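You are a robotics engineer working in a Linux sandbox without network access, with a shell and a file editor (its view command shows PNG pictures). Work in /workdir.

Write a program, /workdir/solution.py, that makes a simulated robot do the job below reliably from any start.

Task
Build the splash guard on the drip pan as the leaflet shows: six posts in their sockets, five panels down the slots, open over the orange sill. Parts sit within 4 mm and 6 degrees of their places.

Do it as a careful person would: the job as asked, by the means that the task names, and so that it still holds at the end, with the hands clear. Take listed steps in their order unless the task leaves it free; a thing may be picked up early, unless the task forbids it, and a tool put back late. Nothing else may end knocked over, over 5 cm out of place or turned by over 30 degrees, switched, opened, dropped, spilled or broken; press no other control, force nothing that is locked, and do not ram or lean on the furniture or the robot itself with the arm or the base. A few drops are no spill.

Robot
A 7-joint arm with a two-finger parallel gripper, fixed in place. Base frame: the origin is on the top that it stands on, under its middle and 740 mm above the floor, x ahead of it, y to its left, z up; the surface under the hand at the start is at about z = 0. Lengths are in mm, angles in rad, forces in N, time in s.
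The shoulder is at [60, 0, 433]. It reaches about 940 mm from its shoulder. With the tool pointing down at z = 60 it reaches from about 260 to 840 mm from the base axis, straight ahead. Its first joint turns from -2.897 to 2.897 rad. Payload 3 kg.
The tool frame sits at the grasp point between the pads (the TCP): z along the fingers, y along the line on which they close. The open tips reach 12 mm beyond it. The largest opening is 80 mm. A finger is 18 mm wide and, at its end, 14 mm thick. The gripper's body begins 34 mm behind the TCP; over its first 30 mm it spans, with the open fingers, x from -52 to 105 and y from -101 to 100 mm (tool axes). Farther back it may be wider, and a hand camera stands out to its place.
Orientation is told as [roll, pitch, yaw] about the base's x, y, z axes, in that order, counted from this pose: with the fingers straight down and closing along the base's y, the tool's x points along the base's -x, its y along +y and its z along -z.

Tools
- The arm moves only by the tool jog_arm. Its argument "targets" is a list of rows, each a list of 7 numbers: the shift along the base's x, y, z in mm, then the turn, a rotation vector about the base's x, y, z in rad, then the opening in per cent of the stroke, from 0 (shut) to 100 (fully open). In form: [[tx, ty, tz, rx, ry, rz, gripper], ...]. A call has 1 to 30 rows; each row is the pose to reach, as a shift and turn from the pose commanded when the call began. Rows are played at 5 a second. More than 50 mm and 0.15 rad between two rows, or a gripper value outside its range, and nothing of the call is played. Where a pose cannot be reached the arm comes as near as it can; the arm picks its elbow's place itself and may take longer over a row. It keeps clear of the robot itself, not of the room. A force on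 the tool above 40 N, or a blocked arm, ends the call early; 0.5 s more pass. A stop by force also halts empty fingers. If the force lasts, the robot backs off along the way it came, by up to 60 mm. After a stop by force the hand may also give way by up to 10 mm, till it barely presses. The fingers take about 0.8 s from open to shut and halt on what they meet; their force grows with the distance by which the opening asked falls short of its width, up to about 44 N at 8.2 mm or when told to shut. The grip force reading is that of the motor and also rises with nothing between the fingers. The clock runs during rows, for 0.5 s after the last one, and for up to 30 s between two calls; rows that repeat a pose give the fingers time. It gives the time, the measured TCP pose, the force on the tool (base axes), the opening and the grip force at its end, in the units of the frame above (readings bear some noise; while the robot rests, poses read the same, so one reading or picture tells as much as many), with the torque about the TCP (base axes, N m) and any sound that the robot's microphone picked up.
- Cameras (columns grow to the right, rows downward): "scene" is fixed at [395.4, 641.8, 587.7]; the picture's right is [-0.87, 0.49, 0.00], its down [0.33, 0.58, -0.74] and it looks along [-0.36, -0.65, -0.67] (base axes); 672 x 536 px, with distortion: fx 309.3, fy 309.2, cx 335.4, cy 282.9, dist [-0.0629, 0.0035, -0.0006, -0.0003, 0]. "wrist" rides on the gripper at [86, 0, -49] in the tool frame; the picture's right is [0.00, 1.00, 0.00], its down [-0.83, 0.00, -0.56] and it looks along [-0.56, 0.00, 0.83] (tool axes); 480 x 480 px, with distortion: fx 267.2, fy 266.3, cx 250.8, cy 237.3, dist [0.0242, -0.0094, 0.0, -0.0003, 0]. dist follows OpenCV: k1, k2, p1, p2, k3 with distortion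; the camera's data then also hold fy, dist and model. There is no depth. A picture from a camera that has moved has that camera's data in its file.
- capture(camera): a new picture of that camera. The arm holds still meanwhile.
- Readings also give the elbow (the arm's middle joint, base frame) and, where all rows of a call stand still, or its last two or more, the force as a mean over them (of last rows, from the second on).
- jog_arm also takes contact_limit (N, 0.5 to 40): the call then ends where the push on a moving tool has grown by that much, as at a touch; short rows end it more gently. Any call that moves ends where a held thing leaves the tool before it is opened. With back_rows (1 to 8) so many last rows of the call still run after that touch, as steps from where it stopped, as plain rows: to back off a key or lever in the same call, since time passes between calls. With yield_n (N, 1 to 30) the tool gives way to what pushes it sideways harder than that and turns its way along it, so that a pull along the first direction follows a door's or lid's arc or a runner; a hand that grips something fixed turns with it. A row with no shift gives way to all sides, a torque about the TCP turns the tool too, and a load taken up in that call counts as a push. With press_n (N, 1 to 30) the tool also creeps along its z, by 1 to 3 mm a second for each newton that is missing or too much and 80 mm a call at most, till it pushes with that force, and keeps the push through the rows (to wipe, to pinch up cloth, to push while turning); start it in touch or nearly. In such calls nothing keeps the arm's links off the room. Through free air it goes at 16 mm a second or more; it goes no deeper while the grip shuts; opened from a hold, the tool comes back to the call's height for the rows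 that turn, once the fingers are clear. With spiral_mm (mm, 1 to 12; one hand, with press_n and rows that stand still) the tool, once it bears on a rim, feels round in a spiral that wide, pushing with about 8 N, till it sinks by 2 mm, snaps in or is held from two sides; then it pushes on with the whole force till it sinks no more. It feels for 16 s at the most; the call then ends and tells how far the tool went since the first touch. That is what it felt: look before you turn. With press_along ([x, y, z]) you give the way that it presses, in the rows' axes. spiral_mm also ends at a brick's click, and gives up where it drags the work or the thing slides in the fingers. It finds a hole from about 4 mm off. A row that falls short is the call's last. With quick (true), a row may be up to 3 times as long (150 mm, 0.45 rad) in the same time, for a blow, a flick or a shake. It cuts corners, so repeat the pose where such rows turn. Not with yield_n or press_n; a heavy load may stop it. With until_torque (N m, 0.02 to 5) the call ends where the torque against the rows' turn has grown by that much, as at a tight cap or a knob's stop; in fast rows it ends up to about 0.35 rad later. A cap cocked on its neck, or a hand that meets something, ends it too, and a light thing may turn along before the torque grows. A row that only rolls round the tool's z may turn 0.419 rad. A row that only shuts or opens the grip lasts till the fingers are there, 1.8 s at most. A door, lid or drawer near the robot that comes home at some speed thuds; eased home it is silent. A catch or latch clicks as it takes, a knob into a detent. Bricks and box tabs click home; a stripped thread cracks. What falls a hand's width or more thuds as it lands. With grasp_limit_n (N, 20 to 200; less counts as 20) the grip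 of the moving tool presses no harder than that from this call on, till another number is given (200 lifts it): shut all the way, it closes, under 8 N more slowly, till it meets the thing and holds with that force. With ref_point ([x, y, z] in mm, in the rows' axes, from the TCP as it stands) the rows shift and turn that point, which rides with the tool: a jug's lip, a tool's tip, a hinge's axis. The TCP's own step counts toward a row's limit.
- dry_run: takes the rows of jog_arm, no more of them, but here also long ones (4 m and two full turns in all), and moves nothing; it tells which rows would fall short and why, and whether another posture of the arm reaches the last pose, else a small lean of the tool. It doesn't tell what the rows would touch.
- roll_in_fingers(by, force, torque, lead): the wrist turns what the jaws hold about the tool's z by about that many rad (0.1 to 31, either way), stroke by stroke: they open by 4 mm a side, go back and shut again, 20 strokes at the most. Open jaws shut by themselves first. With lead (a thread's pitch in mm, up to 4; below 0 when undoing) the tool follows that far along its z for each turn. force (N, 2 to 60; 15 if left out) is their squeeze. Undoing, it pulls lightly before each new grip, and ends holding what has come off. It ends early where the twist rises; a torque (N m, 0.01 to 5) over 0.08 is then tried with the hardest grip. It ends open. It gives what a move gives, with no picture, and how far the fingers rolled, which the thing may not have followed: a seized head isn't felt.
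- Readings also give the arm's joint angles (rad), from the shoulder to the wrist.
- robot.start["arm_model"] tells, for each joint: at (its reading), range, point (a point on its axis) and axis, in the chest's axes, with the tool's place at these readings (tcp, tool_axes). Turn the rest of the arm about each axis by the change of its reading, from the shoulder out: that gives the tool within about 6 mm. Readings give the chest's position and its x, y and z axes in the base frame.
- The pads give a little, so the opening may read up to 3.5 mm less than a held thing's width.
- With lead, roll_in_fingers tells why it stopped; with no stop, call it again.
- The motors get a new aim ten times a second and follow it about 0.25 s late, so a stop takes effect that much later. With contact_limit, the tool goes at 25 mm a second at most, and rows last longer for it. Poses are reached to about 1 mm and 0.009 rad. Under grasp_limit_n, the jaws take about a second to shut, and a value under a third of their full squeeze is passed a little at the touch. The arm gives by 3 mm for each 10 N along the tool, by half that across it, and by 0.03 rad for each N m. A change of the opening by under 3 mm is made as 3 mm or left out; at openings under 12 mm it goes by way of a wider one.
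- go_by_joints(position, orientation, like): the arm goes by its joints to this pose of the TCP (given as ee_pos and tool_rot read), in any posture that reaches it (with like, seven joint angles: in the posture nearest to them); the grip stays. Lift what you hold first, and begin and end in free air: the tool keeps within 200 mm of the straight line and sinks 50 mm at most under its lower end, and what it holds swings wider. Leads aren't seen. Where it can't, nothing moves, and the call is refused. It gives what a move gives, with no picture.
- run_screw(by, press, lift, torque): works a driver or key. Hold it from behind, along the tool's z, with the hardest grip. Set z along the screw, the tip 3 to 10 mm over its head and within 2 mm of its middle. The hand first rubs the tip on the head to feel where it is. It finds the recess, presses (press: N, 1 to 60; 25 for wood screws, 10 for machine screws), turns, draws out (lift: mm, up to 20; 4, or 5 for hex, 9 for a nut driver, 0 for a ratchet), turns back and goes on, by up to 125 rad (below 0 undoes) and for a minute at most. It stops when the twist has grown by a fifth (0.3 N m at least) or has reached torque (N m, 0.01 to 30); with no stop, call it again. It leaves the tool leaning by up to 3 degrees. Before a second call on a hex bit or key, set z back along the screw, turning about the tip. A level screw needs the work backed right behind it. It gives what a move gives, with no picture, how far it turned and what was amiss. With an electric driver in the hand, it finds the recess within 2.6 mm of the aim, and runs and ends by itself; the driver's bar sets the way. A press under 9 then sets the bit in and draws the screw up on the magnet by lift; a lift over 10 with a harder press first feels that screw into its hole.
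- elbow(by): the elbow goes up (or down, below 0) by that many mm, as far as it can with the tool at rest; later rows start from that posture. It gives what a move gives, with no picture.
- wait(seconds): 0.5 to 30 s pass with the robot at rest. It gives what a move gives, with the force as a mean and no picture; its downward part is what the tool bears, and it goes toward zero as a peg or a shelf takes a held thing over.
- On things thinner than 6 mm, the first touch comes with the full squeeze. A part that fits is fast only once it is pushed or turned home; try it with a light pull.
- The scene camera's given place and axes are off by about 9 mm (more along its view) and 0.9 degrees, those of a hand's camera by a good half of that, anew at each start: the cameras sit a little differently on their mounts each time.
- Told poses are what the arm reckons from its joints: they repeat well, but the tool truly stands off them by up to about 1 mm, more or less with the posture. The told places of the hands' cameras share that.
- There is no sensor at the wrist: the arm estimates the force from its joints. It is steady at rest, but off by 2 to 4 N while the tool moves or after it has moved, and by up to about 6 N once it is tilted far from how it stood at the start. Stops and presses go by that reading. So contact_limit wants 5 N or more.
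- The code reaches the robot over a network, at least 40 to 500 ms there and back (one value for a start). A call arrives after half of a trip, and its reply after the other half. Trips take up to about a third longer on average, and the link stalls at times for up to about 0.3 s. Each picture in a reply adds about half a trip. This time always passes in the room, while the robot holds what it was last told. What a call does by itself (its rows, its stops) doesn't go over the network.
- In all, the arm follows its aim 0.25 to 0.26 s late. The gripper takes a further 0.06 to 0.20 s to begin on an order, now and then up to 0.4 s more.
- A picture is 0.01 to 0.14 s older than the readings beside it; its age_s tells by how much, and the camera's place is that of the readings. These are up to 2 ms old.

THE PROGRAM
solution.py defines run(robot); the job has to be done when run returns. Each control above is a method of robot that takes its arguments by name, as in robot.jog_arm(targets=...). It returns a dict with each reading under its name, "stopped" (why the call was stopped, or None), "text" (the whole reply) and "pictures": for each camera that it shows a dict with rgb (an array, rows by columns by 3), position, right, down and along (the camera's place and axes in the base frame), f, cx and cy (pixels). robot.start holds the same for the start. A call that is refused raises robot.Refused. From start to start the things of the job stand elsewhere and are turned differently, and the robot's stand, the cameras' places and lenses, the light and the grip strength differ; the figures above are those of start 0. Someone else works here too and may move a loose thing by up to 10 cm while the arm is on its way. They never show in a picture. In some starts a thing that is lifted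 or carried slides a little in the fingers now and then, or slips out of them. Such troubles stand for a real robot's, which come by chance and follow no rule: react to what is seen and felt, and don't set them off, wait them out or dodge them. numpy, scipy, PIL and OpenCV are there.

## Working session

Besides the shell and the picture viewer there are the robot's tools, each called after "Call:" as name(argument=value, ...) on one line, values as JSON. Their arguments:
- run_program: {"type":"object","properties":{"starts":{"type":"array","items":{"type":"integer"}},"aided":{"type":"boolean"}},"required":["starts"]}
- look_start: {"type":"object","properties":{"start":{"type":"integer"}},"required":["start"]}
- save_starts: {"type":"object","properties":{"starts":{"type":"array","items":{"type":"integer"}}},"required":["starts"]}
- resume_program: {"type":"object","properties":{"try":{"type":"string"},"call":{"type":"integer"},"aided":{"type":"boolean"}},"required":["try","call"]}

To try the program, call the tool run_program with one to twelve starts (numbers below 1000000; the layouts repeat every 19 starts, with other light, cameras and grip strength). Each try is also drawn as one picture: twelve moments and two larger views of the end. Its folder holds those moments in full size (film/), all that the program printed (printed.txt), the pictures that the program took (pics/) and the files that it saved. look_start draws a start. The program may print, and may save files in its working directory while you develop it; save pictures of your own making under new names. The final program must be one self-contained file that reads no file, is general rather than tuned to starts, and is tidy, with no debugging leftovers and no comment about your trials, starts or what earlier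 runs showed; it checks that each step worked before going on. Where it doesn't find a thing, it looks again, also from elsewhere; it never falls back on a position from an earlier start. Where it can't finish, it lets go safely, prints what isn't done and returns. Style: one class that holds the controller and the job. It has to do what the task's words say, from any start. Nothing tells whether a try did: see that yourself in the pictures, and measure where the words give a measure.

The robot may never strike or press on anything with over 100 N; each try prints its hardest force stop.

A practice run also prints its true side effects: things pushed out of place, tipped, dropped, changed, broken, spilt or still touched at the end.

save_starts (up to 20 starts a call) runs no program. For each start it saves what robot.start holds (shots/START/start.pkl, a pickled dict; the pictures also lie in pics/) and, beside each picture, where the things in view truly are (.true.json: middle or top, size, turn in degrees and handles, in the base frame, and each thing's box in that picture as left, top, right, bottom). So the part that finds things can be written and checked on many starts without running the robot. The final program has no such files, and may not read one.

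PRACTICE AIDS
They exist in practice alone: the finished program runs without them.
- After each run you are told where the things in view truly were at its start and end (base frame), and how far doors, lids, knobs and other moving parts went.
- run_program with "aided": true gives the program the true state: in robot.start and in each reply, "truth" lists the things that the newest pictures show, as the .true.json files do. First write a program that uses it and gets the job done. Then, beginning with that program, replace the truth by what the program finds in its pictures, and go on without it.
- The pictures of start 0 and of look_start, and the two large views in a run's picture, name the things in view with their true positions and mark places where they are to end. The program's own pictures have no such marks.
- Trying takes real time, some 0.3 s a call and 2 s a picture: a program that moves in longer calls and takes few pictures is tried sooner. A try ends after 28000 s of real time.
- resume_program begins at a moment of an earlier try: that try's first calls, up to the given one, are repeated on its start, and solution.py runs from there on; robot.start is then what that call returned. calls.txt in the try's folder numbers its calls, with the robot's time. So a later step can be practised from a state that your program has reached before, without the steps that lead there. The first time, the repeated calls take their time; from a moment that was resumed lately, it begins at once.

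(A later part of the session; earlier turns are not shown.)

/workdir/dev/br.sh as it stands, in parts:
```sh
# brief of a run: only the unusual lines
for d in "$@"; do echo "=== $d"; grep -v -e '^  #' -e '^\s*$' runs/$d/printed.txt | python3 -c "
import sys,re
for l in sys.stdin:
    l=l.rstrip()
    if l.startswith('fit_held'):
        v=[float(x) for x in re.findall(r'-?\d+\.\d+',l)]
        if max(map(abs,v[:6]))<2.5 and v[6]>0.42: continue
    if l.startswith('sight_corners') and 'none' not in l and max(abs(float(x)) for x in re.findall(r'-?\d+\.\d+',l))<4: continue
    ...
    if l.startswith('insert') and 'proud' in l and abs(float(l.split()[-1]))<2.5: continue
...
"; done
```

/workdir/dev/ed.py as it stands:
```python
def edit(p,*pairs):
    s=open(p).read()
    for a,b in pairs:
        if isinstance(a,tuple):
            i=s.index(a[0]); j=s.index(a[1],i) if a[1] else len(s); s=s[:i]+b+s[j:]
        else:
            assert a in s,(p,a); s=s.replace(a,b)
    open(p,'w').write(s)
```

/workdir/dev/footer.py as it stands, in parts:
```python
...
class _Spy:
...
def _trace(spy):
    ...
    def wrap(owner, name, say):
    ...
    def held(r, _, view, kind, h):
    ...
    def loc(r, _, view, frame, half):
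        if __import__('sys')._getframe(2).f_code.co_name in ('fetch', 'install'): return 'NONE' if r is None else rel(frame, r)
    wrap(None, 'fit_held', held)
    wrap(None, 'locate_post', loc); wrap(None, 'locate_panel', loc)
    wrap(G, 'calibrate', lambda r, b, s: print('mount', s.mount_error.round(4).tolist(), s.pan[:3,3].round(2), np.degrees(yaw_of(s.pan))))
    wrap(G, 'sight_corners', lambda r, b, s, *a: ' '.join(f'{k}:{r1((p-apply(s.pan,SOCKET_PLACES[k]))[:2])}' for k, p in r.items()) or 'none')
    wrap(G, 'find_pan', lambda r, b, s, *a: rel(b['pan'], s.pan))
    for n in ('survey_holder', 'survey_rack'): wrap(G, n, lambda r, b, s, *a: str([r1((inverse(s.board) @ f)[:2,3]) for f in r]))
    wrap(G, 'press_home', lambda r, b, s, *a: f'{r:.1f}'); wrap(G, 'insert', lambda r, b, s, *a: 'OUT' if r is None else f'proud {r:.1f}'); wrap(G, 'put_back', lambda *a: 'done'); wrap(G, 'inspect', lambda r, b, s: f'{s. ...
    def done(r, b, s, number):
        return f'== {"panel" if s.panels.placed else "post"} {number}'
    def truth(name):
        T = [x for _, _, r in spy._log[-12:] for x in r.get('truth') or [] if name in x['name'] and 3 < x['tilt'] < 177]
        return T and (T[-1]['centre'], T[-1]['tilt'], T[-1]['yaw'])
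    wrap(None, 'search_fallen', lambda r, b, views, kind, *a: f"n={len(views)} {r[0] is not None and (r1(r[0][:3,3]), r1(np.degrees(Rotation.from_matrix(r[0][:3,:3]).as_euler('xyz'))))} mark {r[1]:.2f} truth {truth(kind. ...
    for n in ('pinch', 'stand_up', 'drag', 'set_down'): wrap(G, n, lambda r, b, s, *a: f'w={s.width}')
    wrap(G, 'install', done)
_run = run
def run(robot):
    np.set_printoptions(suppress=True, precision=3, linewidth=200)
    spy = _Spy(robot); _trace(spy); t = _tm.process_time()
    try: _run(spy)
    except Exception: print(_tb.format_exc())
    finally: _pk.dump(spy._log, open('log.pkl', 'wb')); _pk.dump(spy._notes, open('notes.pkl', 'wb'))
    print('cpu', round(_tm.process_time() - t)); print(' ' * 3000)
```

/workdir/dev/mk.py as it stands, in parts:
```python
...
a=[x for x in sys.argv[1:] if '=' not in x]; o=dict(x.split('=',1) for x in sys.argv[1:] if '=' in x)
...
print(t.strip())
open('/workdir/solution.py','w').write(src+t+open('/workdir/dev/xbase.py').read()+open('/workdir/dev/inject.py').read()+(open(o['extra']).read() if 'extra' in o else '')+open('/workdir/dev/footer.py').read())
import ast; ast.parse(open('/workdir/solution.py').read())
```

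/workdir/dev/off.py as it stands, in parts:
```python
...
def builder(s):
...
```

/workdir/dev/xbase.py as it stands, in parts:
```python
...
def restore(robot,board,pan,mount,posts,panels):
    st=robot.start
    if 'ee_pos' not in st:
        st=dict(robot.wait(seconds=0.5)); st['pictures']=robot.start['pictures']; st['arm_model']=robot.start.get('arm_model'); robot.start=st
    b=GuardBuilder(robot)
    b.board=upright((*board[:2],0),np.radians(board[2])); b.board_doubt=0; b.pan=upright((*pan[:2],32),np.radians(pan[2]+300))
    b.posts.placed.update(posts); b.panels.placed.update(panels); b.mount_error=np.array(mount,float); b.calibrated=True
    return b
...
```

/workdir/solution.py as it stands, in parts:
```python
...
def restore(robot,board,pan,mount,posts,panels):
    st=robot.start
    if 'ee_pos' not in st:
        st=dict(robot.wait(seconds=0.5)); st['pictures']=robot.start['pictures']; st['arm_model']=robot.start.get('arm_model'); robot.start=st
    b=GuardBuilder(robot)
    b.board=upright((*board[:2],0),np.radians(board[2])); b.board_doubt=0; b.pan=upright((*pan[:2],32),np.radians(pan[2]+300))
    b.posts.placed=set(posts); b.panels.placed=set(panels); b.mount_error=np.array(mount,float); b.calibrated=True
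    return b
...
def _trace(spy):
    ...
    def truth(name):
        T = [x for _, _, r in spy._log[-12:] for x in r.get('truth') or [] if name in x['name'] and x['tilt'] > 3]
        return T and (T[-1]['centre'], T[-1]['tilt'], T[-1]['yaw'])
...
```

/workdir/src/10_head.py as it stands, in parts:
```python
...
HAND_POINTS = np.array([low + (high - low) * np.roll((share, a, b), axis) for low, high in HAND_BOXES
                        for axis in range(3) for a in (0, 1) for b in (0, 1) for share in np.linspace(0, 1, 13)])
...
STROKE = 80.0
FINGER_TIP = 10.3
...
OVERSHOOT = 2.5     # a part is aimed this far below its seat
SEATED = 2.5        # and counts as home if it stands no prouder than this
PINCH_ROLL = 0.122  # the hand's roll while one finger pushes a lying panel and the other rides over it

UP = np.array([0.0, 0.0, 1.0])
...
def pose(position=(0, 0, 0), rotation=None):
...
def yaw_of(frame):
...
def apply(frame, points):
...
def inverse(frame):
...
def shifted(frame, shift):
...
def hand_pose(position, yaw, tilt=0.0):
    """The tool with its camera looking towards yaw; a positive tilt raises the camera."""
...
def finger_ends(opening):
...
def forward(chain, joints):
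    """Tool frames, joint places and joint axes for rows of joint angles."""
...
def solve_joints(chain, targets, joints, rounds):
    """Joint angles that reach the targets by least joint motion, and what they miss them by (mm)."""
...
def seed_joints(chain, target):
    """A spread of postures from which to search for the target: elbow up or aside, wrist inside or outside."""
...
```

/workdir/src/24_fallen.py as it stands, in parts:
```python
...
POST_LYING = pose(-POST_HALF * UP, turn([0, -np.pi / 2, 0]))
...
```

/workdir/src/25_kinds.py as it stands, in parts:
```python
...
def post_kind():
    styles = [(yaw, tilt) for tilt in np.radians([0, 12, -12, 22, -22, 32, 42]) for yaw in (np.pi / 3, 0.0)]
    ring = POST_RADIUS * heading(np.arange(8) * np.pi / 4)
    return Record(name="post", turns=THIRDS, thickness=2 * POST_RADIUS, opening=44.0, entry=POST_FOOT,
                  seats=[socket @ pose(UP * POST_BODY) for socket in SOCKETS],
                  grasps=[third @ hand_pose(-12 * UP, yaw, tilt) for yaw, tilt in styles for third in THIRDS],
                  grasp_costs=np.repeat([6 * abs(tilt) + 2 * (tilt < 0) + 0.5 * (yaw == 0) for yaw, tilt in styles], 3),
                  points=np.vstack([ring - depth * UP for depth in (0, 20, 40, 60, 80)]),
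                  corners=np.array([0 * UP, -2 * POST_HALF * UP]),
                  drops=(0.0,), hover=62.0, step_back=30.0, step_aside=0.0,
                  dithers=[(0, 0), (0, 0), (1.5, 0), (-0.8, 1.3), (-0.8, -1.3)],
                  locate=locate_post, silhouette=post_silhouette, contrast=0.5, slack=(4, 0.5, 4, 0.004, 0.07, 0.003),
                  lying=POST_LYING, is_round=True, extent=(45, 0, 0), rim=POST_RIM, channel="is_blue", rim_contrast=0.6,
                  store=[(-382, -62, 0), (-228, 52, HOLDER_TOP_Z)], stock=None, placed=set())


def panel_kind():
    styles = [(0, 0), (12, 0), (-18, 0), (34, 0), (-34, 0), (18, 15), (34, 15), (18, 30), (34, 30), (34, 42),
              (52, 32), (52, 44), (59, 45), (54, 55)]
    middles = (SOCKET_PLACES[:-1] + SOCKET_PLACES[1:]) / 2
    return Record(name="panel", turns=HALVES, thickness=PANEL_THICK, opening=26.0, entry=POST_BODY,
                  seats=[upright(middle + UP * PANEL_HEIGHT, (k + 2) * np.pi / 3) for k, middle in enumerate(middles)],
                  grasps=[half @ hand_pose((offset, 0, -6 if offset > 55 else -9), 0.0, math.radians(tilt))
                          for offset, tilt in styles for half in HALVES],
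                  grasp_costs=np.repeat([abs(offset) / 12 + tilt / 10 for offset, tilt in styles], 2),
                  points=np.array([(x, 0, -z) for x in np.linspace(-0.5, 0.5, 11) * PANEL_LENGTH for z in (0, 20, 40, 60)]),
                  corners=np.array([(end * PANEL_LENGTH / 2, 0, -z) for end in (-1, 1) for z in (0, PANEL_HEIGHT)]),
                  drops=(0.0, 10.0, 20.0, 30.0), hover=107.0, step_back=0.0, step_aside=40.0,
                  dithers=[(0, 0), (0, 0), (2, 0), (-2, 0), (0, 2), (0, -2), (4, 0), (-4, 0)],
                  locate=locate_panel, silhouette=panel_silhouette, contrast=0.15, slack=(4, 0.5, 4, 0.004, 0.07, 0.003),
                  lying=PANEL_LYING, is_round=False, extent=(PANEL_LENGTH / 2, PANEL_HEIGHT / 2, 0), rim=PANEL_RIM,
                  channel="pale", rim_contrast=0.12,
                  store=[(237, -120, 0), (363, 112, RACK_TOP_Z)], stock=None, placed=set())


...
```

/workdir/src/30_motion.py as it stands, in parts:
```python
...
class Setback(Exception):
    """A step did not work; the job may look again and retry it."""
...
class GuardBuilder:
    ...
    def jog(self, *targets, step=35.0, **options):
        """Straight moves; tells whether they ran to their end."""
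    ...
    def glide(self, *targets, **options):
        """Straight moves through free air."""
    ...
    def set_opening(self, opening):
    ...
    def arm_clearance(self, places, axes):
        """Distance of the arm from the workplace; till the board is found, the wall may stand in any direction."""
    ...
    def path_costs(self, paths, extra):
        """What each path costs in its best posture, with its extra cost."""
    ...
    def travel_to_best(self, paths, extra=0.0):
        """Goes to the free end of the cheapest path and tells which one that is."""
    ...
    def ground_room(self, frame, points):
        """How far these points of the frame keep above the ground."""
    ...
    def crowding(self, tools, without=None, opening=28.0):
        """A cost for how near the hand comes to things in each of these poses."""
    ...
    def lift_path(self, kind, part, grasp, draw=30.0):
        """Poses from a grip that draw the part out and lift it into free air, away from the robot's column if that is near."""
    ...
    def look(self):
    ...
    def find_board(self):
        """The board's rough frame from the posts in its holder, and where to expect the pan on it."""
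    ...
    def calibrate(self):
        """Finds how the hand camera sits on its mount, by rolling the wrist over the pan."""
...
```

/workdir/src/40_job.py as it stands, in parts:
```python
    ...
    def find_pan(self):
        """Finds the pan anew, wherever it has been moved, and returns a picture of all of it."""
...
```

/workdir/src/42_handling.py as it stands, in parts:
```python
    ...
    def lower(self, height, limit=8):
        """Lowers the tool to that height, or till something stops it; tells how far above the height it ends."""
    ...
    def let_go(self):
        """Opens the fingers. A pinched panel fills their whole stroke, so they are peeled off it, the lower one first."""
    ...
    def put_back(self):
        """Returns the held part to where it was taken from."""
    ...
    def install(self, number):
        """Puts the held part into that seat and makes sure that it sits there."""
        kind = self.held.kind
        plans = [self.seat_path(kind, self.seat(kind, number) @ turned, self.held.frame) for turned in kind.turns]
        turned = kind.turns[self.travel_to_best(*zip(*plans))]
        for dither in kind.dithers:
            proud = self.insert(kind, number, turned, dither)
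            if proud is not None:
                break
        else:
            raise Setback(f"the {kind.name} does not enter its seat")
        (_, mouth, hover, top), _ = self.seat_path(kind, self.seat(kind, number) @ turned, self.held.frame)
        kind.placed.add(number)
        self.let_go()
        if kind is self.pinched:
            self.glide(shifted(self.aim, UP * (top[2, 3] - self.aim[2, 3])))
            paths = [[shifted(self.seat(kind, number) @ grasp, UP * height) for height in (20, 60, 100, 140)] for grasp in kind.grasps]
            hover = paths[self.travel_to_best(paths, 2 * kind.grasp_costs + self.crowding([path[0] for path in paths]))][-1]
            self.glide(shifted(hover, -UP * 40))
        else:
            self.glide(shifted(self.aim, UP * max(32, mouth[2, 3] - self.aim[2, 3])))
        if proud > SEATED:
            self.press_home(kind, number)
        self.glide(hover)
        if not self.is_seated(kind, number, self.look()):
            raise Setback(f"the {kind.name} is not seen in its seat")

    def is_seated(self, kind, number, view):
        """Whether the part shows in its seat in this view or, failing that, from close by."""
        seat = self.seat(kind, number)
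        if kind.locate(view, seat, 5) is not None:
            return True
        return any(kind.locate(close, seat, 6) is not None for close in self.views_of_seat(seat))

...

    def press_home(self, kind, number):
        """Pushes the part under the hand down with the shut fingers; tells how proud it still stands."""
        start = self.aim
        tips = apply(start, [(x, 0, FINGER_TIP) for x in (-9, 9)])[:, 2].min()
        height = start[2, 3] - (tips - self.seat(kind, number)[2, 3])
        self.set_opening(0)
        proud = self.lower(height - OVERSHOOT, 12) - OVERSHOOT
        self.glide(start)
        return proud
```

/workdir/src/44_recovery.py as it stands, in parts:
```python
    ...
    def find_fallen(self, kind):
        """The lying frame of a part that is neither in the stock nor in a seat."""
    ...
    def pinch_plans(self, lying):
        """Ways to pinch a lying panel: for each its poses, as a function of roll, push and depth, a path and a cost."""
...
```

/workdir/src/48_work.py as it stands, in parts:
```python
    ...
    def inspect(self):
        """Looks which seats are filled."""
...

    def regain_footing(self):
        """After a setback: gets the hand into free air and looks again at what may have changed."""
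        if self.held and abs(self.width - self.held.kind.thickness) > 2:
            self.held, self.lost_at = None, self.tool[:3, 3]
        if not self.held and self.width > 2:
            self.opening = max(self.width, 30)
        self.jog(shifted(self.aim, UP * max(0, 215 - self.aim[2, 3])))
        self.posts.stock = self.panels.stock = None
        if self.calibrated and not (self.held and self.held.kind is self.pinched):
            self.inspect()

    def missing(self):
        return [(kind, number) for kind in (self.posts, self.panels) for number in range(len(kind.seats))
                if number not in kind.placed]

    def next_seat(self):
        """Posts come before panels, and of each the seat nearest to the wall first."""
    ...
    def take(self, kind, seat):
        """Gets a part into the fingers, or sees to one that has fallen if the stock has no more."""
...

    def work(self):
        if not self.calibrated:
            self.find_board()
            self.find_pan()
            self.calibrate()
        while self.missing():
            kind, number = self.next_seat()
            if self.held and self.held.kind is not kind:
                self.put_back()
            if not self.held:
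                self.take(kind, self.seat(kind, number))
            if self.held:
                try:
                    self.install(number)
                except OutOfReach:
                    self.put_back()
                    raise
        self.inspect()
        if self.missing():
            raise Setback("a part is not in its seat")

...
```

Call:
resume_program(try="027_start36", call=232, aided=true)

```text
start 36: the program ran to its end; ended at 1796 s after 897 calls; force stops 0; side effects: none; picture: runs/030_start36/film.png
truly, at the start (base frame, mm): hexagonal drip pan middle [479.0, 174.0, 27.0], turned -67.0 degrees; slotted corner post middle [755.0, 380.0, 60.0], turned -135.0 degrees; slotted corner post middle [709.0, 334.0, 60.0], turned -110.0 degrees; slotted corner post middle [663.0, 288.0, 60.0], turned -85.0 degrees; slotted corner post middle [819.0, 317.0, 60.0], turned -60.0 degrees; slotted corner post middle [773.0, 271.0, 60.0], turned -35.0 degrees; slotted corner post middle [727.0, 225.0, 60.0], turned -10.0 degrees; guard panel middle [246.0, -58.0, 48.0], turned -135.0 degrees; guard panel middle [280.0, -92.0, 48.0], turned -135.0 degrees; guard panel middle [314.0, -126.0, 48.0], turned -135.0 degrees; guard panel middle [348.0, -160.0, 48.0], turned -135.0 degrees; guard panel middle [382.0, -194.0, 48.0], turned -135.0 degrees; splash guard kit board middle [529.0, 83.0, 14.0], turned -135.0 degrees
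truly, at the end (base frame, mm): hexagonal drip pan middle [480.0, 175.0, 27.0], turned -67.0 degrees; slotted corner post middle [346.0, 190.0, 66.0], turned 53.0 degrees; slotted corner post middle [399.0, 67.0, 66.0], turned 114.0 degrees; slotted corner post middle [533.0, 51.0, 66.0], turned 173.0 degrees; slotted corner post middle [426.0, 299.0, 66.0], turned -127.0 degrees; slotted corner post middle [561.0, 283.0, 66.0], turned -67.0 degrees; slotted corner post middle [614.0, 159.0, 66.0], turned -7.0 degrees; guard panel middle [495.0, 291.0, 72.0], turned -7.0 degrees; guard panel middle [588.0, 221.0, 72.0], turned -67.0 degrees; guard panel middle [467.0, 59.0, 72.0], turned -7.0 degrees; guard panel middle [387.0, 246.0, 72.0], turned 53.0 degrees; guard panel middle [574.0, 105.0, 72.0], turned -127.0 degrees; splash guard kit board middle [529.0, 83.0, 14.0], turned -135.0 degrees; splash guard leaflet middle [718.0, -106.0, 133.0], turned -135.0 degrees
```

```bash
cd /workdir && sh dev/br.sh 030_start36
```

```text
=== 030_start36
survey_rack@5 0; search_fallen@11 n=3 ([457.0, -128.2, 24.3], [-4.1, -7.9, -102.4]) mark 0.93 truth ([458.0, -129.0, 22.0], 95, -102.0)
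search_fallen@17 n=3 ([458.0, -128.6, 23.0], [-5.1, -7.7, -102.5]) mark 1.00 truth ([458.0, -129.0, 22.0], 95, -102.0)
fit_held@28 top [-1.6, 0.2, 3.7] low [-0.9, 0.1, 0.2] share 0.77 tilt -12 x 21
pinch@28 w=79.0
insert@35 proud 41.3
press_home@45 1.7
49a survey_rack@52 0; search_fallen@58 n=3 ([539.4, -176.7, 81.3], [-33.9, 57.4, 134.8]) mark 0.51 truth ([387.0, 246.0, 72.0], 180, 53.0)
search_fallen@64 n=3 ([546.6, -162.8, 97.6], [-40.0, -53.3, -46.9]) mark 0.32 truth ([387.0, 246.0, 72.0], 180, 53.0)
search_fallen@75 n=3 ([284.5, -114.9, 29.8], [-2.4, -1.8, 135.5]) mark 0.48 truth ([387.0, 246.0, 72.0], 180, 53.0)
search_fallen@94 n=3 ([294.3, -122.8, 22.2], [10.8, 0.0, 134.9]) mark 0.47 truth ([387.0, 246.0, 72.0], 180, 53.0)
search_fallen@102 n=3 ([531.1, 225.1, 15.1], [-0.7, 2.0, 155.2]) mark 0.48 truth ([387.0, 246.0, 72.0], 180, 53.0)
search_fallen@108 n=3 ([488.3, 196.9, 40.2], [-45.2, -0.5, -19.4]) mark 0.46 truth ([387.0, 246.0, 72.0], 180, 53.0)
search_fallen@114 n=3 ([529.9, 225.8, 15.7], [3.3, -4.8, -24.9]) mark 0.49 truth ([387.0, 246.0, 72.0], 180, 53.0)
search_fallen@120 n=3 ([504.6, 223.6, 43.4], [-8.0, 24.8, 24.3]) mark 0.35 truth ([387.0, 246.0, 72.0], 180, 53.0)
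search_fallen@140 n=3 ([673.4, -42.7, 37.0], [-9.2, 9.4, 47.8]) mark 0.46 truth ([387.0, 246.0, 72.0], 180, 53.0)
search_fallen@146 n=3 ([669.8, -36.3, 42.6], [-55.3, 9.0, 45.4]) mark 0.52 truth ([387.0, 246.0, 72.0], 180, 53.0)
search_fallen@152 n=3 ([542.4, -173.7, 83.1], [25.8, -51.8, -46.9]) mark 0.45 truth ([387.0, 246.0, 72.0], 180, 53.0)
search_fallen@158 n=3 ([555.0, -160.1, 112.0], [-81.9, -53.7, -17.2]) mark 0.30 truth ([387.0, 246.0, 72.0], 180, 53.0)
search_fallen@167 n=3 ([293.5, -123.2, 22.5], [5.6, 3.5, 132.6]) mark 0.49 truth ([387.0, 246.0, 72.0], 180, 53.0)
search_fallen@169 n=3 ([294.5, -122.5, 21.9], [5.9, 2.4, 132.7]) mark 0.47 truth ([387.0, 246.0, 72.0], 180, 53.0)
Setback: a panel is not to be found
survey_rack@176 0; search_fallen@184 n=3 ([538.2, -177.4, 82.4], [-38.5, 49.3, 130.7]) mark 0.42 truth ([387.0, 246.0, 72.0], 180, 53.0)
search_fallen@190 n=3 ([505.5, -196.3, 41.6], [-78.4, 3.1, -160.6]) mark 0.30 truth ([387.0, 246.0, 72.0], 180, 53.0)
search_fallen@196 n=3 ([294.2, -123.6, 25.1], [-1.5, -1.0, -45.5]) mark 0.50 truth ([387.0, 246.0, 72.0], 180, 53.0)
search_fallen@210 n=3 ([292.8, -123.7, 23.3], [4.2, 2.0, 134.9]) mark 0.48 truth ([387.0, 246.0, 72.0], 180, 53.0)
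search_fallen@216 n=3 ([424.6, 203.0, 22.6], [12.9, 0.5, 43.8]) mark 0.40 truth ([387.0, 246.0, 72.0], 180, 53.0)
search_fallen@223 n=3 ([419.5, 192.7, 31.1], [-19.2, 14.8, -121.0]) mark 0.44 truth ([387.0, 246.0, 72.0], 180, 53.0)
search_fallen@229 n=3 ([692.8, 273.8, 28.8], [-5.4, -1.2, 136.2]) mark 0.50 truth ([387.0, 246.0, 72.0], 180, 53.0)
search_fallen@235 n=3 ([694.1, 273.4, 28.0], [10.5, 0.5, -43.9]) mark 0.46 truth ([387.0, 246.0, 72.0], 180, 53.0)
search_fallen@252 n=3 ([743.5, 254.8, 29.4], [4.6, -4.3, 45.5]) mark 0.47 truth ([387.0, 246.0, 72.0], 180, 53.0)
search_fallen@258 n=3 ([712.6, 253.7, 36.7], [-1.5, -15.5, 135.6]) mark 0.40 truth ([387.0, 246.0, 72.0], 180, 53.0)
search_fallen@265 n=3 ([645.5, -63.6, 76.0], [-46.0, 52.8, 113.5]) mark 0.47 truth ([387.0, 246.0, 72.0], 180, 53.0)
search_fallen@271 n=3 ([672.4, -41.5, 42.6], [-50.6, 15.9, 55.0]) mark 0.42 truth ([387.0, 246.0, 72.0], 180, 53.0)
search_fallen@281 n=3 ([294.1, -125.0, 23.7], [-5.9, -4.4, -49.3]) mark 0.48 truth ([387.0, 246.0, 72.0], 180, 53.0)
search_fallen@283 n=3 ([334.4, -158.1, 18.4], [3.1, -10.6, 143.0]) mark 0.50 truth ([387.0, 246.0, 72.0], 180, 53.0)
Setback: a panel is not to be found
survey_rack@290 0; search_fallen@298 n=3 ([543.3, -172.6, 71.4], [17.4, -59.4, -44.8]) mark 0.38 truth ([387.0, 246.0, 72.0], 180, 53.0)
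search_fallen@304 n=3 ([294.4, -123.7, 25.6], [1.6, 1.2, 134.7]) mark 0.49 truth ([387.0, 246.0, 72.0], 180, 53.0)
search_fallen@318 n=3 ([293.0, -123.4, 22.5], [5.7, 2.7, 135.7]) mark 0.50 truth ([387.0, 246.0, 72.0], 180, 53.0)
search_fallen@324 n=3 ([543.3, 200.1, 35.2], [29.7, -2.2, 113.5]) mark 0.48 truth ([387.0, 246.0, 72.0], 180, 53.0)
search_fallen@331 n=3 ([529.4, 225.2, 15.9], [1.1, -4.3, -25.5]) mark 0.52 truth ([387.0, 246.0, 72.0], 180, 53.0)
search_fallen@337 n=3 ([693.9, 272.9, 29.9], [6.4, 1.0, -45.1]) mark 0.40 truth ([387.0, 246.0, 72.0], 180, 53.0)
search_fallen@349 n=3 ([743.7, 254.5, 28.5], [-5.9, 3.8, -135.0]) mark 0.49 truth ([387.0, 246.0, 72.0], 180, 53.0)
search_fallen@355 n=3 ([712.0, 253.3, 36.8], [-1.0, -15.4, 135.2]) mark 0.39 truth ([387.0, 246.0, 72.0], 180, 53.0)
search_fallen@362 n=3 ([652.9, -62.3, 71.8], [34.6, -51.6, -58.6]) mark 0.39 truth ([387.0, 246.0, 72.0], 180, 53.0)
search_fallen@370 n=3 ([335.0, -156.6, 16.5], [3.9, 8.8, 126.7]) mark 0.51 truth ([387.0, 246.0, 72.0], 180, 53.0)
search_fallen@380 n=3 ([293.4, -122.7, 23.4], [-6.7, -3.6, -42.7]) mark 0.44 truth ([387.0, 246.0, 72.0], 180, 53.0)
Setback: a panel is not to be found
survey_rack@385 0; search_fallen@391 n=3 ([539.0, -176.8, 81.5], [34.1, -58.5, -45.8]) mark 0.49 truth ([387.0, 246.0, 72.0], 180, 53.0)
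search_fallen@397 n=3 ([539.8, -175.8, 81.4], [-30.6, 56.3, 135.4]) mark 0.30 truth ([387.0, 246.0, 72.0], 180, 53.0)
search_fallen@403 n=3 ([294.3, -123.6, 24.0], [-1.3, -1.5, -45.8]) mark 0.52 truth ([387.0, 246.0, 72.0], 180, 53.0)
search_fallen@417 n=3 ([293.5, -123.4, 22.8], [4.4, 1.2, 135.2]) mark 0.53 truth ([387.0, 246.0, 72.0], 180, 53.0)
search_fallen@423 n=3 ([425.3, 202.9, 20.3], [-10.2, -0.1, -136.6]) mark 0.41 truth ([387.0, 246.0, 72.0], 180, 53.0)
search_fallen@429 n=3 ([425.3, 203.1, 14.5], [-6.6, -2.0, 42.0]) mark 0.48 truth ([387.0, 246.0, 72.0], 180, 53.0)
search_fallen@435 n=3 ([529.8, 226.2, 15.4], [1.5, -5.5, -24.9]) mark 0.44 truth ([387.0, 246.0, 72.0], 180, 53.0)
search_fallen@441 n=3 ([525.6, 229.6, 14.1], [-3.7, -8.6, -19.1]) mark 0.51 truth ([387.0, 246.0, 72.0], 180, 53.0)
search_fallen@462 n=3 ([743.4, 254.5, 30.1], [-7.3, 4.7, -134.8]) mark 0.48 truth ([387.0, 246.0, 72.0], 180, 53.0)
search_fallen@468 n=3 ([694.7, 272.3, 28.7], [5.1, 1.7, -44.9]) mark 0.43 truth ([387.0, 246.0, 72.0], 180, 53.0)
search_fallen@475 n=3 ([542.7, -173.4, 83.4], [23.7, -50.6, -46.2]) mark 0.42 truth ([387.0, 246.0, 72.0], 180, 53.0)
search_fallen@481 n=3 ([514.4, -193.8, 47.6], [61.0, 6.2, -147.7]) mark 0.26 truth ([387.0, 246.0, 72.0], 180, 53.0)
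search_fallen@491 n=3 ([351.2, -178.8, 20.7], [-6.1, 3.8, -42.7]) mark 0.50 truth ([387.0, 246.0, 72.0], 180, 53.0)
search_fallen@499 n=3 ([294.0, -123.3, 22.7], [-1.2, -6.0, -46.0]) mark 0.49 truth ([387.0, 246.0, 72.0], 180, 53.0)
Setback: a panel is not to be found
survey_rack@507 0; search_fallen@513 n=3 ([535.7, -178.1, 81.3], [-41.8, 59.3, 136.1]) mark 0.37 truth ([387.0, 246.0, 72.0], 180, 53.0)
search_fallen@519 n=3 ([293.8, -123.3, 23.8], [2.0, -0.9, 134.6]) mark 0.51 truth ([387.0, 246.0, 72.0], 180, 53.0)
search_fallen@529 n=3 ([292.9, -122.8, 22.0], [-7.0, 1.6, -44.2]) mark 0.51 truth ([387.0, 246.0, 72.0], 180, 53.0)
search_fallen@535 n=3 ([424.6, 203.3, 22.7], [13.2, -0.0, 43.7]) mark 0.39 truth ([387.0, 246.0, 72.0], 180, 53.0)
search_fallen@541 n=3 ([694.6, 273.4, 26.9], [-9.1, 0.3, 133.6]) mark 0.53 truth ([387.0, 246.0, 72.0], 180, 53.0)
search_fallen@547 n=3 ([693.9, 272.5, 29.5], [-11.0, -0.1, 134.5]) mark 0.46 truth ([387.0, 246.0, 72.0], 180, 53.0)
search_fallen@564 n=3 ([743.6, 255.3, 27.7], [-0.5, 3.9, -134.7]) mark 0.47 truth ([387.0, 246.0, 72.0], 180, 53.0)
search_fallen@570 n=3 ([712.0, 253.1, 37.3], [1.8, 15.1, -44.4]) mark 0.41 truth ([387.0, 246.0, 72.0], 180, 53.0)
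search_fallen@577 n=3 ([635.3, -65.8, 89.9], [-58.3, 62.8, 111.8]) mark 0.37 truth ([387.0, 246.0, 72.0], 180, 53.0)
search_fallen@585 n=3 ([296.9, -120.6, 18.6], [4.3, 3.8, 130.8]) mark 0.45 truth ([387.0, 246.0, 72.0], 180, 53.0)
search_fallen@597 n=3 ([294.1, -123.1, 22.8], [-8.4, -0.7, -43.9]) mark 0.46 truth ([387.0, 246.0, 72.0], 180, 53.0)
Setback: a panel is not to be found
survey_rack@602 0; search_fallen@608 n=3 ([538.8, -177.0, 83.0], [-32.8, 51.7, 136.4]) mark 0.41 truth ([387.0, 246.0, 72.0], 180, 53.0)
search_fallen@614 n=3 ([539.7, -176.2, 81.6], [-29.8, 62.1, 137.6]) mark 0.31 truth ([387.0, 246.0, 72.0], 180, 53.0)
search_fallen@620 n=3 ([294.1, -124.0, 25.9], [-2.2, 1.4, -45.8]) mark 0.50 truth ([387.0, 246.0, 72.0], 180, 53.0)
search_fallen@634 n=3 ([293.1, -123.3, 23.0], [5.3, 2.5, 135.0]) mark 0.47 truth ([387.0, 246.0, 72.0], 180, 53.0)
search_fallen@640 n=3 ([424.7, 195.1, 35.6], [-16.5, 13.2, -122.2]) mark 0.47 truth ([387.0, 246.0, 72.0], 180, 53.0)
search_fallen@646 n=3 ([426.2, 198.3, 12.0], [-1.9, 3.6, -121.4]) mark 0.53 truth ([387.0, 246.0, 72.0], 180, 53.0)
search_fallen@652 n=3 ([693.7, 272.3, 25.1], [-2.6, -1.4, -44.9]) mark 0.35 truth ([387.0, 246.0, 72.0], 180, 53.0)
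search_fallen@673 n=3 ([671.6, -44.1, 33.1], [7.5, -10.3, -134.3]) mark 0.46 truth ([387.0, 246.0, 72.0], 180, 53.0)
search_fallen@677 n=3 ([669.8, -35.6, 44.9], [-54.6, 10.3, 44.7]) mark 0.46 truth ([387.0, 246.0, 72.0], 180, 53.0)
search_fallen@683 n=3 ([645.4, -64.3, 75.6], [44.7, -53.3, -65.8]) mark 0.46 truth ([387.0, 246.0, 72.0], 180, 53.0)
search_fallen@689 n=3 ([672.2, -41.4, 42.8], [-51.3, 14.4, 56.1]) mark 0.44 truth ([387.0, 246.0, 72.0], 180, 53.0)
search_fallen@699 n=3 ([333.4, -159.5, 19.5], [-4.1, -9.1, -53.2]) mark 0.49 truth ([387.0, 246.0, 72.0], 180, 53.0)
search_fallen@708 n=3 ([293.4, -122.9, 24.3], [4.9, 3.6, 136.4]) mark 0.44 truth ([387.0, 246.0, 72.0], 180, 53.0)
Setback: a panel is not to be found
```

```bash
cd /workdir
python3 - <<'E'
exec(open('/workdir/dev/ed.py').read())
edit('/workdir/dev/xbase.py',("b.posts.placed=set(posts); b.panels.placed=set(panels)","b.posts.placed.update(posts); b.panels.placed.update(panels)"))
edit('/workdir/dev/footer.py',("x['tilt'] > 3]","3 < x['tilt'] < 177]"))
E
cat > /tmp/t.py <<'E'
exec(open('/workdir/dev/off.py').read())
b,posts,panels=builder(12); b.posts.stock=[]; b.posts.placed.update(range(5))
lying=pose((845,420,18),Rotation.from_euler('xyz',np.radians([0,5.5,25.2])).as_matrix()); part=lying@inverse(POST_LYING)
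for off in (0,-20):
  for yaw,tilt in ((0,20),(0,38),(0,48),(0,56),(np.pi,-18),(np.pi,-30)):
    t=np.radians(tilt); g=POST_LYING@hand_pose((off,0,3+5*abs(t)),yaw,t); p=b.lift_path(b.posts,part,g)
    seeds=seed_joints(b.chain,p[0]); q,miss=solve_joints(b.chain,p[0],seeds,30); k=miss.argmin(); T,P,A=forward(b.chain,q[k:k+1])
    print(off,yaw,tilt,b.crowding([p[0]],opening=36),b.ground_room(p[0],finger_ends(36)).round(1),b.ground_room(p[0],HAND_POINTS).round(1),b.path_costs([p],0.0),miss.min().round(1),q[k],b.arm_clearance(P,A))
E
python3 /tmp/t.py; grep -e '^  #' runs/030_start36/printed.txt | sed -n 18,49p | cut -c1-150 | grep -v -e capture -e dry_run
```

```text
0 0 20 [0.] 7.8 31.0 [inf] 170.5 [ 0.46  1.32  0.03  0.86 -0.01  1.21  0.07] [108.37]
0 0 38 [0.37] 9.4 13.2 [inf] 237.0 [ 0.52  1.69  0.08  0.1  -0.1   1.89 -0.03] [120.45]
0 0 48 [3.25] 10.8 3.6 [inf] 263.5 [ 0.45  1.3   0.06  0.85 -0.01  1.65  0.06] [122.94]
0 0 56 [inf] 12.2 -3.6 [inf] 296.5 [ 0.47  1.35 -0.02  0.8   0.1   1.81  0.15] [108.19]
0 3.141592653589793 -18 [0.59] 7.1 11.9 [inf] 162.7 [ 0.47  1.32  0.02  0.86 -0.01  1.16 -3.08] [106.55]
0 3.141592653589793 -30 [inf] 8.6 -9.7 [inf] 212.0 [ 0.5   1.69  0.07  0.13 -0.07  1.79 -3.14] [114.33]
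-20 0 20 [0.] 1.9 32.9 [inf] 158.8 [ 0.47  1.32  0.03  0.85 -0.01  1.28  0.05] [110.49]
-20 0 38 [0.13] 3.3 15.1 [inf] 203.4 [ 0.46  1.31  0.04  0.86 -0.    1.39  0.05] [115.99]
-20 0 48 [2.44] 4.7 5.5 [inf] 254.7 [0.4  1.68 0.01 0.1  0.1  2.03 0.15] [118.59]
-20 0 56 [inf] 6.1 -1.7 [inf] 276.1 [0.45 1.33 0.05 0.83 0.02 1.79 0.14] [109.69]
-20 3.141592653589793 -18 [0.28] 1.9 13.8 [inf] 153.7 [ 0.48  1.33  0.02  0.84 -0.    1.27 -3.1 ] [112.17]
-20 3.141592653589793 -30 [inf] 2.5 -7.8 [inf] 184.2 [ 0.46  1.31  0.04  0.86 -0.01  1.36 -3.07] [113.25]
  #18 go_ t=396.2 p=[387.1, 261.2, 252.6] F=[2.1, -2.1, -1.6] w=30.1 q=[1.12, -0.05, -0.45, 2.67, -0.05, 0.52, -1.0] dq=0.04 
  #20 go_ t=399.1 p=[457.4, -104.4, 159.7] F=[1.9, -0.1, -1.0] w=30.1 q=[0.7, 0.37, -0.84, 2.67, -0.27, 0.23, -1.18] dq=0.04 
  #22 jog t=401.0 p=[457.2, -103.5, 49.8] F=[1.3, 0.0, 0.1] w=80.0 q=[0.43, 0.73, -0.52, 2.54, -0.18, -0.01, -1.15] 
  #23 jog t=403.6 p=[456.6, -104.3, 31.5] F=[1.5, 0.5, -0.7] w=80.0 q=[0.41, 0.78, -0.49, 2.52, -0.17, -0.04, -1.14] 
  #24 jog t=406.6 p=[472.2, -108.3, 26.7] F=[0.2, -0.7, 2.4] w=80.0 q=[0.3, 0.77, -0.41, 2.41, -0.19, 0.16, -1.19] 
  #25 jog t=408.8 p=[477.0, -109.3, 26.3] F=[-6.3, 1.9, 8.8] w=79.7 q=[0.3, 0.78, -0.41, 2.4, -0.19, 0.16, -1.19] 
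  #26 jog t=410.0 p=[477.5, -109.4, 26.3] F=[-6.3, 1.1, 10.0] w=79.0 q=[0.3, 0.78, -0.41, 2.39, -0.19, 0.16, -1.19] 
  #27 jog t=412.1 p=[457.1, -104.2, 160.3] F=[1.4, -1.6, -1.8] w=79.0 q=[0.66, 0.35, -0.81, 2.67, -0.35, 0.24, -1.13] 
  #29 go_ t=414.5 p=[480.2, 32.7, 236.0] F=[2.5, 0.0, -1.2] w=79.0 q=[1.08, 0.02, -0.94, 2.67, -1.19, 0.51, -0.96] dq=0.19 
  #30 go_ t=416.9 p=[368.5, 231.9, 236.6] F=[3.6, -2.5, 0.3] w=79.0 q=[1.69, 0.4, -0.46, 2.64, -1.44, 1.37, -1.72] dq=0.07 
  #32 jog t=418.4 p=[368.7, 231.9, 178.9] F=[4.1, -2.5, 0.4] w=79.0 q=[1.67, 0.62, -0.42, 2.55, -1.39, 1.3, -1.62] 
  #34 jog t=420.1 p=[368.7, 231.7, 164.4] F=[3.5, -2.5, -0.2] w=79.0 q=[1.65, 0.67, -0.41, 2.52, -1.39, 1.28, -1.6] 
  #35 jog t=423.5 p=[368.6, 231.7, 113.5] F=[4.9, -0.8, 0.3] w=79.0 q=[1.61, 0.84, -0.35, 2.42, -1.36, 1.25, -1.53] 
  #36 jog t=424.5 p=[368.7, 231.7, 113.5] F=[5.1, -0.9, 0.3] w=80.0 q=[1.61, 0.84, -0.35, 2.42, -1.37, 1.25, -1.53] 
  #37 jog t=426.9 p=[338.2, 245.1, 123.4] F=[4.1, -1.5, 1.2] w=80.0 q=[1.6, 0.63, -0.35, 2.53, -1.4, 1.09, -1.6] 
  #38 jog t=428.7 p=[337.7, 245.0, 236.3] F=[2.1, -2.4, 1.1] w=80.0 q=[1.61, 0.2, -0.39, 2.71, -1.4, 1.24, -1.83] 
  #39 go_ t=431.6 p=[301.4, 269.5, 208.3] F=[2.1, -0.7, -0.9] w=80.0 q=[1.14, 0.02, -0.24, 2.7, -0.33, 0.65, -0.71] dq=0.18 
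  #40 go_ t=433.2 p=[387.2, 244.7, 243.7] F=[0.9, -2.1, -1.8] w=80.0 q=[0.61, -0.04, 0.04, 2.7, 0.0, 0.48, -0.29] dq=0.04 
  #42 jog t=434.8 p=[386.9, 244.6, 202.6] F=[2.7, -1.7, -2.3] w=80.0 q=[0.61, 0.08, 0.04, 2.7, -0.01, 0.35, -0.28] 
  #43 jog t=436.6 p=[386.8, 244.6, 202.6] F=[2.7, -1.7, -2.3] w=0.0 q=[0.61, 0.08, 0.04, 2.7, -0.01, 0.35, -0.28] 
  #44 jog t=441.7 p=[387.7, 244.5, 124.0] F=[2.1, -0.8, 0.0] w=0.0 q=[0.61, 0.36, 0.02, 2.65, -0.04, 0.13, -0.26] stopped in row 21: the force on the 
  #45 jog t=443.3 p=[386.4, 244.4, 202.7] F=[2.6, -0.7, -1.4] w=0.0 q=[0.59, 0.08, 0.05, 2.7, -0.01, 0.36, -0.27] 
  #46 jog t=444.7 p=[386.5, 244.7, 243.2] F=[1.6, 0.2, -0.5] w=0.0 q=[0.59, -0.04, 0.06, 2.7, 0.0, 0.48, -0.28] 
  #48 go_ t=446.9 p=[403.1, 247.1, 253.3] F=[1.5, -0.7, -2.3] w=0.0 q=[0.55, -0.04, 0.08, 2.65, 0.0, 0.52, 0.48] dq=0.04 
```

```bash
cd /workdir && sed -i 's/for yaw,tilt in .*/for yaw,tilt in ((0,0),(0,-18),(np.pi,20),(np.pi,30),(np.pi,38),(np.pi,45)):/; s/for off in (0,-20)/for off in (0,-25)/' /tmp/t.py && python3 /tmp/t.py
```

```text
0 0 0 [0.] 8.2 35.1 [inf] 116.9 [ 0.49  1.73 -0.08  0.1   0.08  1.31  0.06] [95.2]
0 0 -18 [1.88] 8.9 7.0 [inf] 72.2 [ 0.52  1.42 -0.03  0.82  0.03  0.66  0.05] [67.26]
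0 3.141592653589793 20 [0.03] 8.9 16.6 [inf] 67.1 [ 0.51  1.42 -0.02  0.83  0.01  0.61 -3.09] [61.28]
0 3.141592653589793 30 [1.9] 8.9 7.0 [inf] 49.3 [ 0.5   1.46 -0.02  0.83 -0.01  0.4  -3.06] [38.53]
0 3.141592653589793 38 [inf] 9.3 -1.0 [inf] 40.0 [ 0.52  1.49 -0.04  0.85 -0.    0.22 -3.05] [19.82]
0 3.141592653589793 45 [inf] 9.9 -7.9 [inf] 36.3 [ 0.5   1.73 -0.09  0.1   0.01  0.41 -3.03] [95.86]
-25 0 0 [0.] 2.6 32.8 [inf] 93.5 [0.49 1.36 0.   0.84 0.   0.97 0.05] [91.62]
-25 0 -18 [1.15] 3.3 9.4 [inf] 48.6 [ 0.47  1.43  0.03  0.82 -0.06  0.66  0.08] [61.72]
-25 3.141592653589793 20 [0.] 3.2 19.0 [inf] 43.6 [ 0.49  1.43  0.    0.83 -0.03  0.61 -3.07] [57.31]
-25 3.141592653589793 30 [1.17] 3.3 9.4 [inf] 25.5 [ 0.51  1.47 -0.03  0.84 -0.01  0.4  -3.07] [35.54]
-25 3.141592653589793 38 [inf] 3.7 1.4 [inf] 16.5 [ 0.52  1.51 -0.05  0.83  0.02  0.24 -3.06] [18.49]
-25 3.141592653589793 45 [inf] 4.3 -5.5 [inf] 12.5 [ 0.5   1.73 -0.05  0.14 -0.02  0.39 -3.04] [86.47]
```

```bash
cd /workdir && python3 - <<'E'
exec(open('/workdir/dev/ed.py').read())
edit('/workdir/src/48_work.py',(('    def work(self):','def run(robot)'),'''    def step(self):
        """Does the next piece of the job; tells whether all of it is done."""
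        if not self.calibrated:
            self.find_board()
            self.find_pan()
            self.calibrate()
        if not self.missing():
            self.inspect()
            return not self.missing()
        kind, number = self.next_seat()
        if self.held and self.held.kind is not kind:
            self.put_back()
        if not self.held:
            self.take(kind, self.seat(kind, number))
        if self.held:
            try:
                self.install(number)
            except OutOfReach:
                self.put_back()
                raise
        return False

    def give_up(self):
        """Lets go safely and tells what is left to do."""
        try:
            self.get_clear()
            if self.held:
                self.put_back()
        except (Setback, self.robot.Refused) as setback:
            print(f"The hand could not be freed: {setback}.")
        left = [f"{kind.name} {number + 1}" for kind, number in self.missing()]
        print("Not done:", f"not in place: {', '.join(left)}." if left else "the last look over the guard.")

    def build(self):
        """Works step by step, as long as setbacks are followed by progress."""
        patience, fewest, is_upset = PATIENCE, len(self.missing()), False
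        while patience:
            patience -= 1
            try:
                if is_upset:
                    self.regain_footing()
                    is_upset = False
                if self.step():
                    return print("The splash guard is built.")
            except (Setback, self.robot.Refused) as setback:
                print(f"Setback: {setback}.")
                is_upset = True
            if len(self.missing()) < fewest:
                patience, fewest = PATIENCE, len(self.missing())
        self.give_up()


'''),
(('    def regain_footing(','    def missing('),'''    def get_clear(self):
        """Raises the hand into free air from wherever it has stopped."""
        if self.held and abs(self.width - self.held.kind.thickness) > 2:
            self.held, self.lost_at = None, self.tool[:3, 3]
        if not self.held and self.width > 2:
            self.opening = min(max(self.width, 30), STROKE)
        self.jog(shifted(self.aim, UP * max(0, 215 - self.aim[2, 3])))

    def regain_footing(self):
        """After a setback: looks again at what may have changed."""
        self.get_clear()
        self.posts.stock = self.panels.stock = None
        if self.held and self.held.kind is self.pinched:
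            self.put_back()
        if self.calibrated:
            self.inspect()

'''))
edit('/workdir/src/10_head.py',('PINCH_ROLL =','PATIENCE = 8        # steps in a row that may pass without a further part in place\nPINCH_ROLL ='))
edit('/workdir/src/42_handling.py',
(('        kind.placed.add(number)\n        self.let_go()','    def is_seated'),'''        kind.placed.add(number)
        self.let_go()
        if proud > SEATED:
            self.glide(shifted(self.aim, UP * (top[2, 3] - self.aim[2, 3])))
            self.press_home(kind, number)
        else:
            self.glide(shifted(self.aim, UP * max(32, mouth[2, 3] - self.aim[2, 3])), hover)
        if not self.is_seated(kind, number, self.look()):
            raise Setback(f"the {kind.name} is not seen in its seat")

'''),
(('    def press_home(',None),'''    def press_home(self, kind, number):
        """Pushes a part that stands proud down with the shut fingers, and feels that it is home."""
        seat = self.seat(kind, number)
        self.set_opening(0)
        for offset in kind.press_at:
            tools = [hand_pose(apply(seat, (offset, 0, FINGER_TIP + 9 * abs(tilt))), yaw_of(seat) + quarter * np.pi / 2, tilt)
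                     for tilt in (0.0, 0.4) for quarter in range(4)]
            paths = [[shifted(tool, UP * height) for height in (0, 40, 85, 110)] for tool in tools]
            path = paths[self.travel_to_best(paths, np.repeat((0, 8), 4) + self.crowding([path[1] for path in paths]))]
            self.glide(path[2])
            proud = self.lower(path[0][2, 3] - OVERSHOOT, 14) - OVERSHOOT
            self.glide(path[-1])
            if proud < SEATED + 1:
                return
        kind.placed.remove(number)
        self.lost_at = seat[:3, 3]
        raise Setback(f"the {kind.name} does not go home")

'''))
edit('/workdir/src/25_kinds.py',
('(-0.8, -1.3)],\n','(-0.8, -1.3)], press_at=(0, 0),\n'),('(4, 0), (-4, 0)],\n','(4, 0), (-4, 0)], press_at=(0, 35, -35, 0),\n'))
edit('/workdir/dev/footer.py',("wrap(G, 'press_home', lambda r, b, s, *a: f'{r:.1f}');","wrap(G, 'lower', lambda r, b, s, *a: f'press {r-OVERSHOOT:.1f}' if a[1:]==(14,) else '');"))
E
cat > /tmp/x.py <<'E'
def lying_truth(b):
    r=b.robot.capture(camera='wrist'); return [(x['centre'],x['tilt'],x['yaw'],x['foot_top_z']) for x in r['truth'] if 'panel' in x['name'] and x['tilt']>5]
def experiment(b):
    b.get_clear(); b.panels.stock=[]; b.posts.stock=[]; b.lost_at=np.array([129,-269,28.])
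    lying=b.find_fallen(b.panels); print('pinch costs',[(round(c,1),round(d,1)) for c,d in zip(b.pinch_plans(lying).__iter__().__next__() and list(b.pinch_plans(lying))[2], b.path_costs(list(b.pinch_plans(lying))[1],np.array(list(b.pinch_plans(lying))[2]))) if np.isfinite(c)])
    c=lying[:3,3]; b.set_opening(0)
    for shift in (np.array([0,-60,0.]),np.array([60,-20,0.])):
        tools=[hand_pose(c+UP*(12+9*t),y,t) for y in np.arange(12)*np.pi/6 for t in (0,.4)]
        paths=[[shifted(t,shift),t,shifted(t,UP*30),shifted(t,UP*130+np.array([0,-40,0]))] for t in tools]
        k=b.travel_to_best(paths,b.crowding(tools)+np.tile([0,2],12)); p=paths[k]; print('k',k)
        b.glide(p[2]); print(b.lower(p[1][2,3]-25,6),b.tool[:3,3],b.force,lying_truth(b))
        ok=b.jog(shifted(b.aim,shift),step=8,press_n=6,press_along=[0,0,-1]); print(ok,b.stopped,b.tool[:3,3],b.force,lying_truth(b))
        b.glide(shifted(b.aim,UP*130)); T=lying_truth(b); print(T); c=np.array(T[0][0])
E
python3 dev/mk.py 19 21 248 extra=/tmp/x.py
```

```text
DROPS=[]
STOP=99
RESUME=((388.0, -58.0, -135.0),(362.0, -56.0, -59.0),[-3.0356, -6.0278, -1.5967, -0.0059, 0.003, 0.0053],[1, 2, 0, 3, 5, 4],[1, 0, 2, 3])
```

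Call:
resume_program(try="019_start21", call=248, aided=true)

```text
start 21: the program ran to its end; ended at 565 s after 98 calls; force stops 0; side effects: none; picture: runs/031_start21/film.png
truly, at the start (base frame, mm): hexagonal drip pan middle [361.0, -56.0, 27.0], turned -59.0 degrees; slotted corner post middle [614.0, 239.0, 60.0], turned -135.0 degrees; slotted corner post middle [568.0, 193.0, 60.0], turned -110.0 degrees; slotted corner post middle [522.0, 147.0, 60.0], turned -85.0 degrees; slotted corner post middle [677.0, 175.0, 60.0], turned -60.0 degrees; slotted corner post middle [631.0, 129.0, 60.0], turned -35.0 degrees; slotted corner post middle [585.0, 83.0, 60.0], turned -10.0 degrees; guard panel middle [105.0, -199.0, 48.0], turned -135.0 degrees; guard panel middle [139.0, -233.0, 48.0], turned -135.0 degrees; guard panel middle [173.0, -267.0, 48.0], turned -135.0 degrees; guard panel middle [206.0, -301.0, 48.0], turned -135.0 degrees; guard panel middle [240.0, -335.0, 48.0], turned -135.0 degrees; splash guard leaflet middle [577.0, -247.0, 133.0], turned -135.0 degrees; splash guard kit board middle [387.0, -58.0, 14.0], turned -135.0 degrees
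truly, at the end (base frame, mm): hexagonal drip pan middle [363.0, -56.0, 27.0], turned -59.0 degrees; slotted corner post middle [227.0, -58.0, 66.0], turned -179.0 degrees; slotted corner post middle [297.0, -174.0, 66.0], turned -119.0 degrees; slotted corner post middle [432.0, -172.0, 66.0], turned -179.0 degrees; slotted corner post middle [294.0, 60.0, 66.0], turned -119.0 degrees; slotted corner post middle [428.0, 62.0, 66.0], turned -59.0 degrees; slotted corner post middle [498.0, -54.0, 66.0], turned 1.0 degrees; guard panel middle [189.0, -347.0, 30.0], turned -116.0 degrees; guard panel middle [362.0, 61.0, 72.0], turned -179.0 degrees; guard panel middle [464.0, 3.0, 72.0], turned -60.0 degrees; guard panel middle [366.0, -173.0, 72.0], turned -179.0 degrees; guard panel middle [464.0, -114.0, 72.0], turned -119.0 degrees; splash guard leaflet middle [577.0, -247.0, 133.0], turned -135.0 degrees; splash guard kit board middle [388.0, -58.0, 14.0], turned -135.0 degrees
```

```bash
cd /workdir && grep -v -e '^  #' -e '^\s*$' runs/031_start21/printed.txt | cut -c1-400
```

```text
search_fallen@10 n=3 ([129.0, -269.2, 29.4], [4.2, 13.2, 64.7]) mark 1.00 truth ([129.0, -269.0, 28.0], 85, -115.0)
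search_fallen@31 n=3 ([128.6, -268.5, 29.8], [-4.8, -14.0, -115.2]) mark 1.00 truth ([129.0, -269.0, 28.0], 85, -115.0)
pinch costs [(np.float64(0.1), np.float64(inf)), (np.float64(2.8), np.float64(inf)), (np.float64(5.7), np.float64(13.3)), (np.float64(0.1), np.float64(4.7)), (np.float64(3.7), np.float64(8.6)), (np.float64(2.8), np.float64(inf)), (np.float64(1.5), np.float64(inf)), (np.float64(5.2), np.float64(inf)), (np.float64(1.5), np.float64(6.2)), (np.float64(4.3), np.float64(9.2)), (np.float64(5.2), np.float
k 21
26.754909712350404 [ 128.9 -269.4   47.2] [-1.3 -0.2  0.8] [([129.0, -270.0, 29.0], 86, -115.0, [11.0, 46.0])]
True None [ 129.  -328.6   43.6] [ 2.6  2.1 -1.5] [([129.0, -327.0, 25.0], 94, -116.0, [7.0, 43.0])]
[([129.0, -327.0, 25.0], 94, -116.0, [7.0, 43.0])]
k 22
29.299999999999997 [ 128.9 -327.2   41.3] [0.9 0.9 2.3] [([129.0, -327.0, 25.0], 94, -116.0, [7.0, 43.0])]
True None [ 189.  -346.3   43.3] [-0.9  1.6  5.7] [([189.0, -347.0, 30.0], 90, -116.0, [28.0, 31.0])]
[([189.0, -347.0, 30.0], 90, -116.0, [28.0, 31.0])]
cpu 12
```

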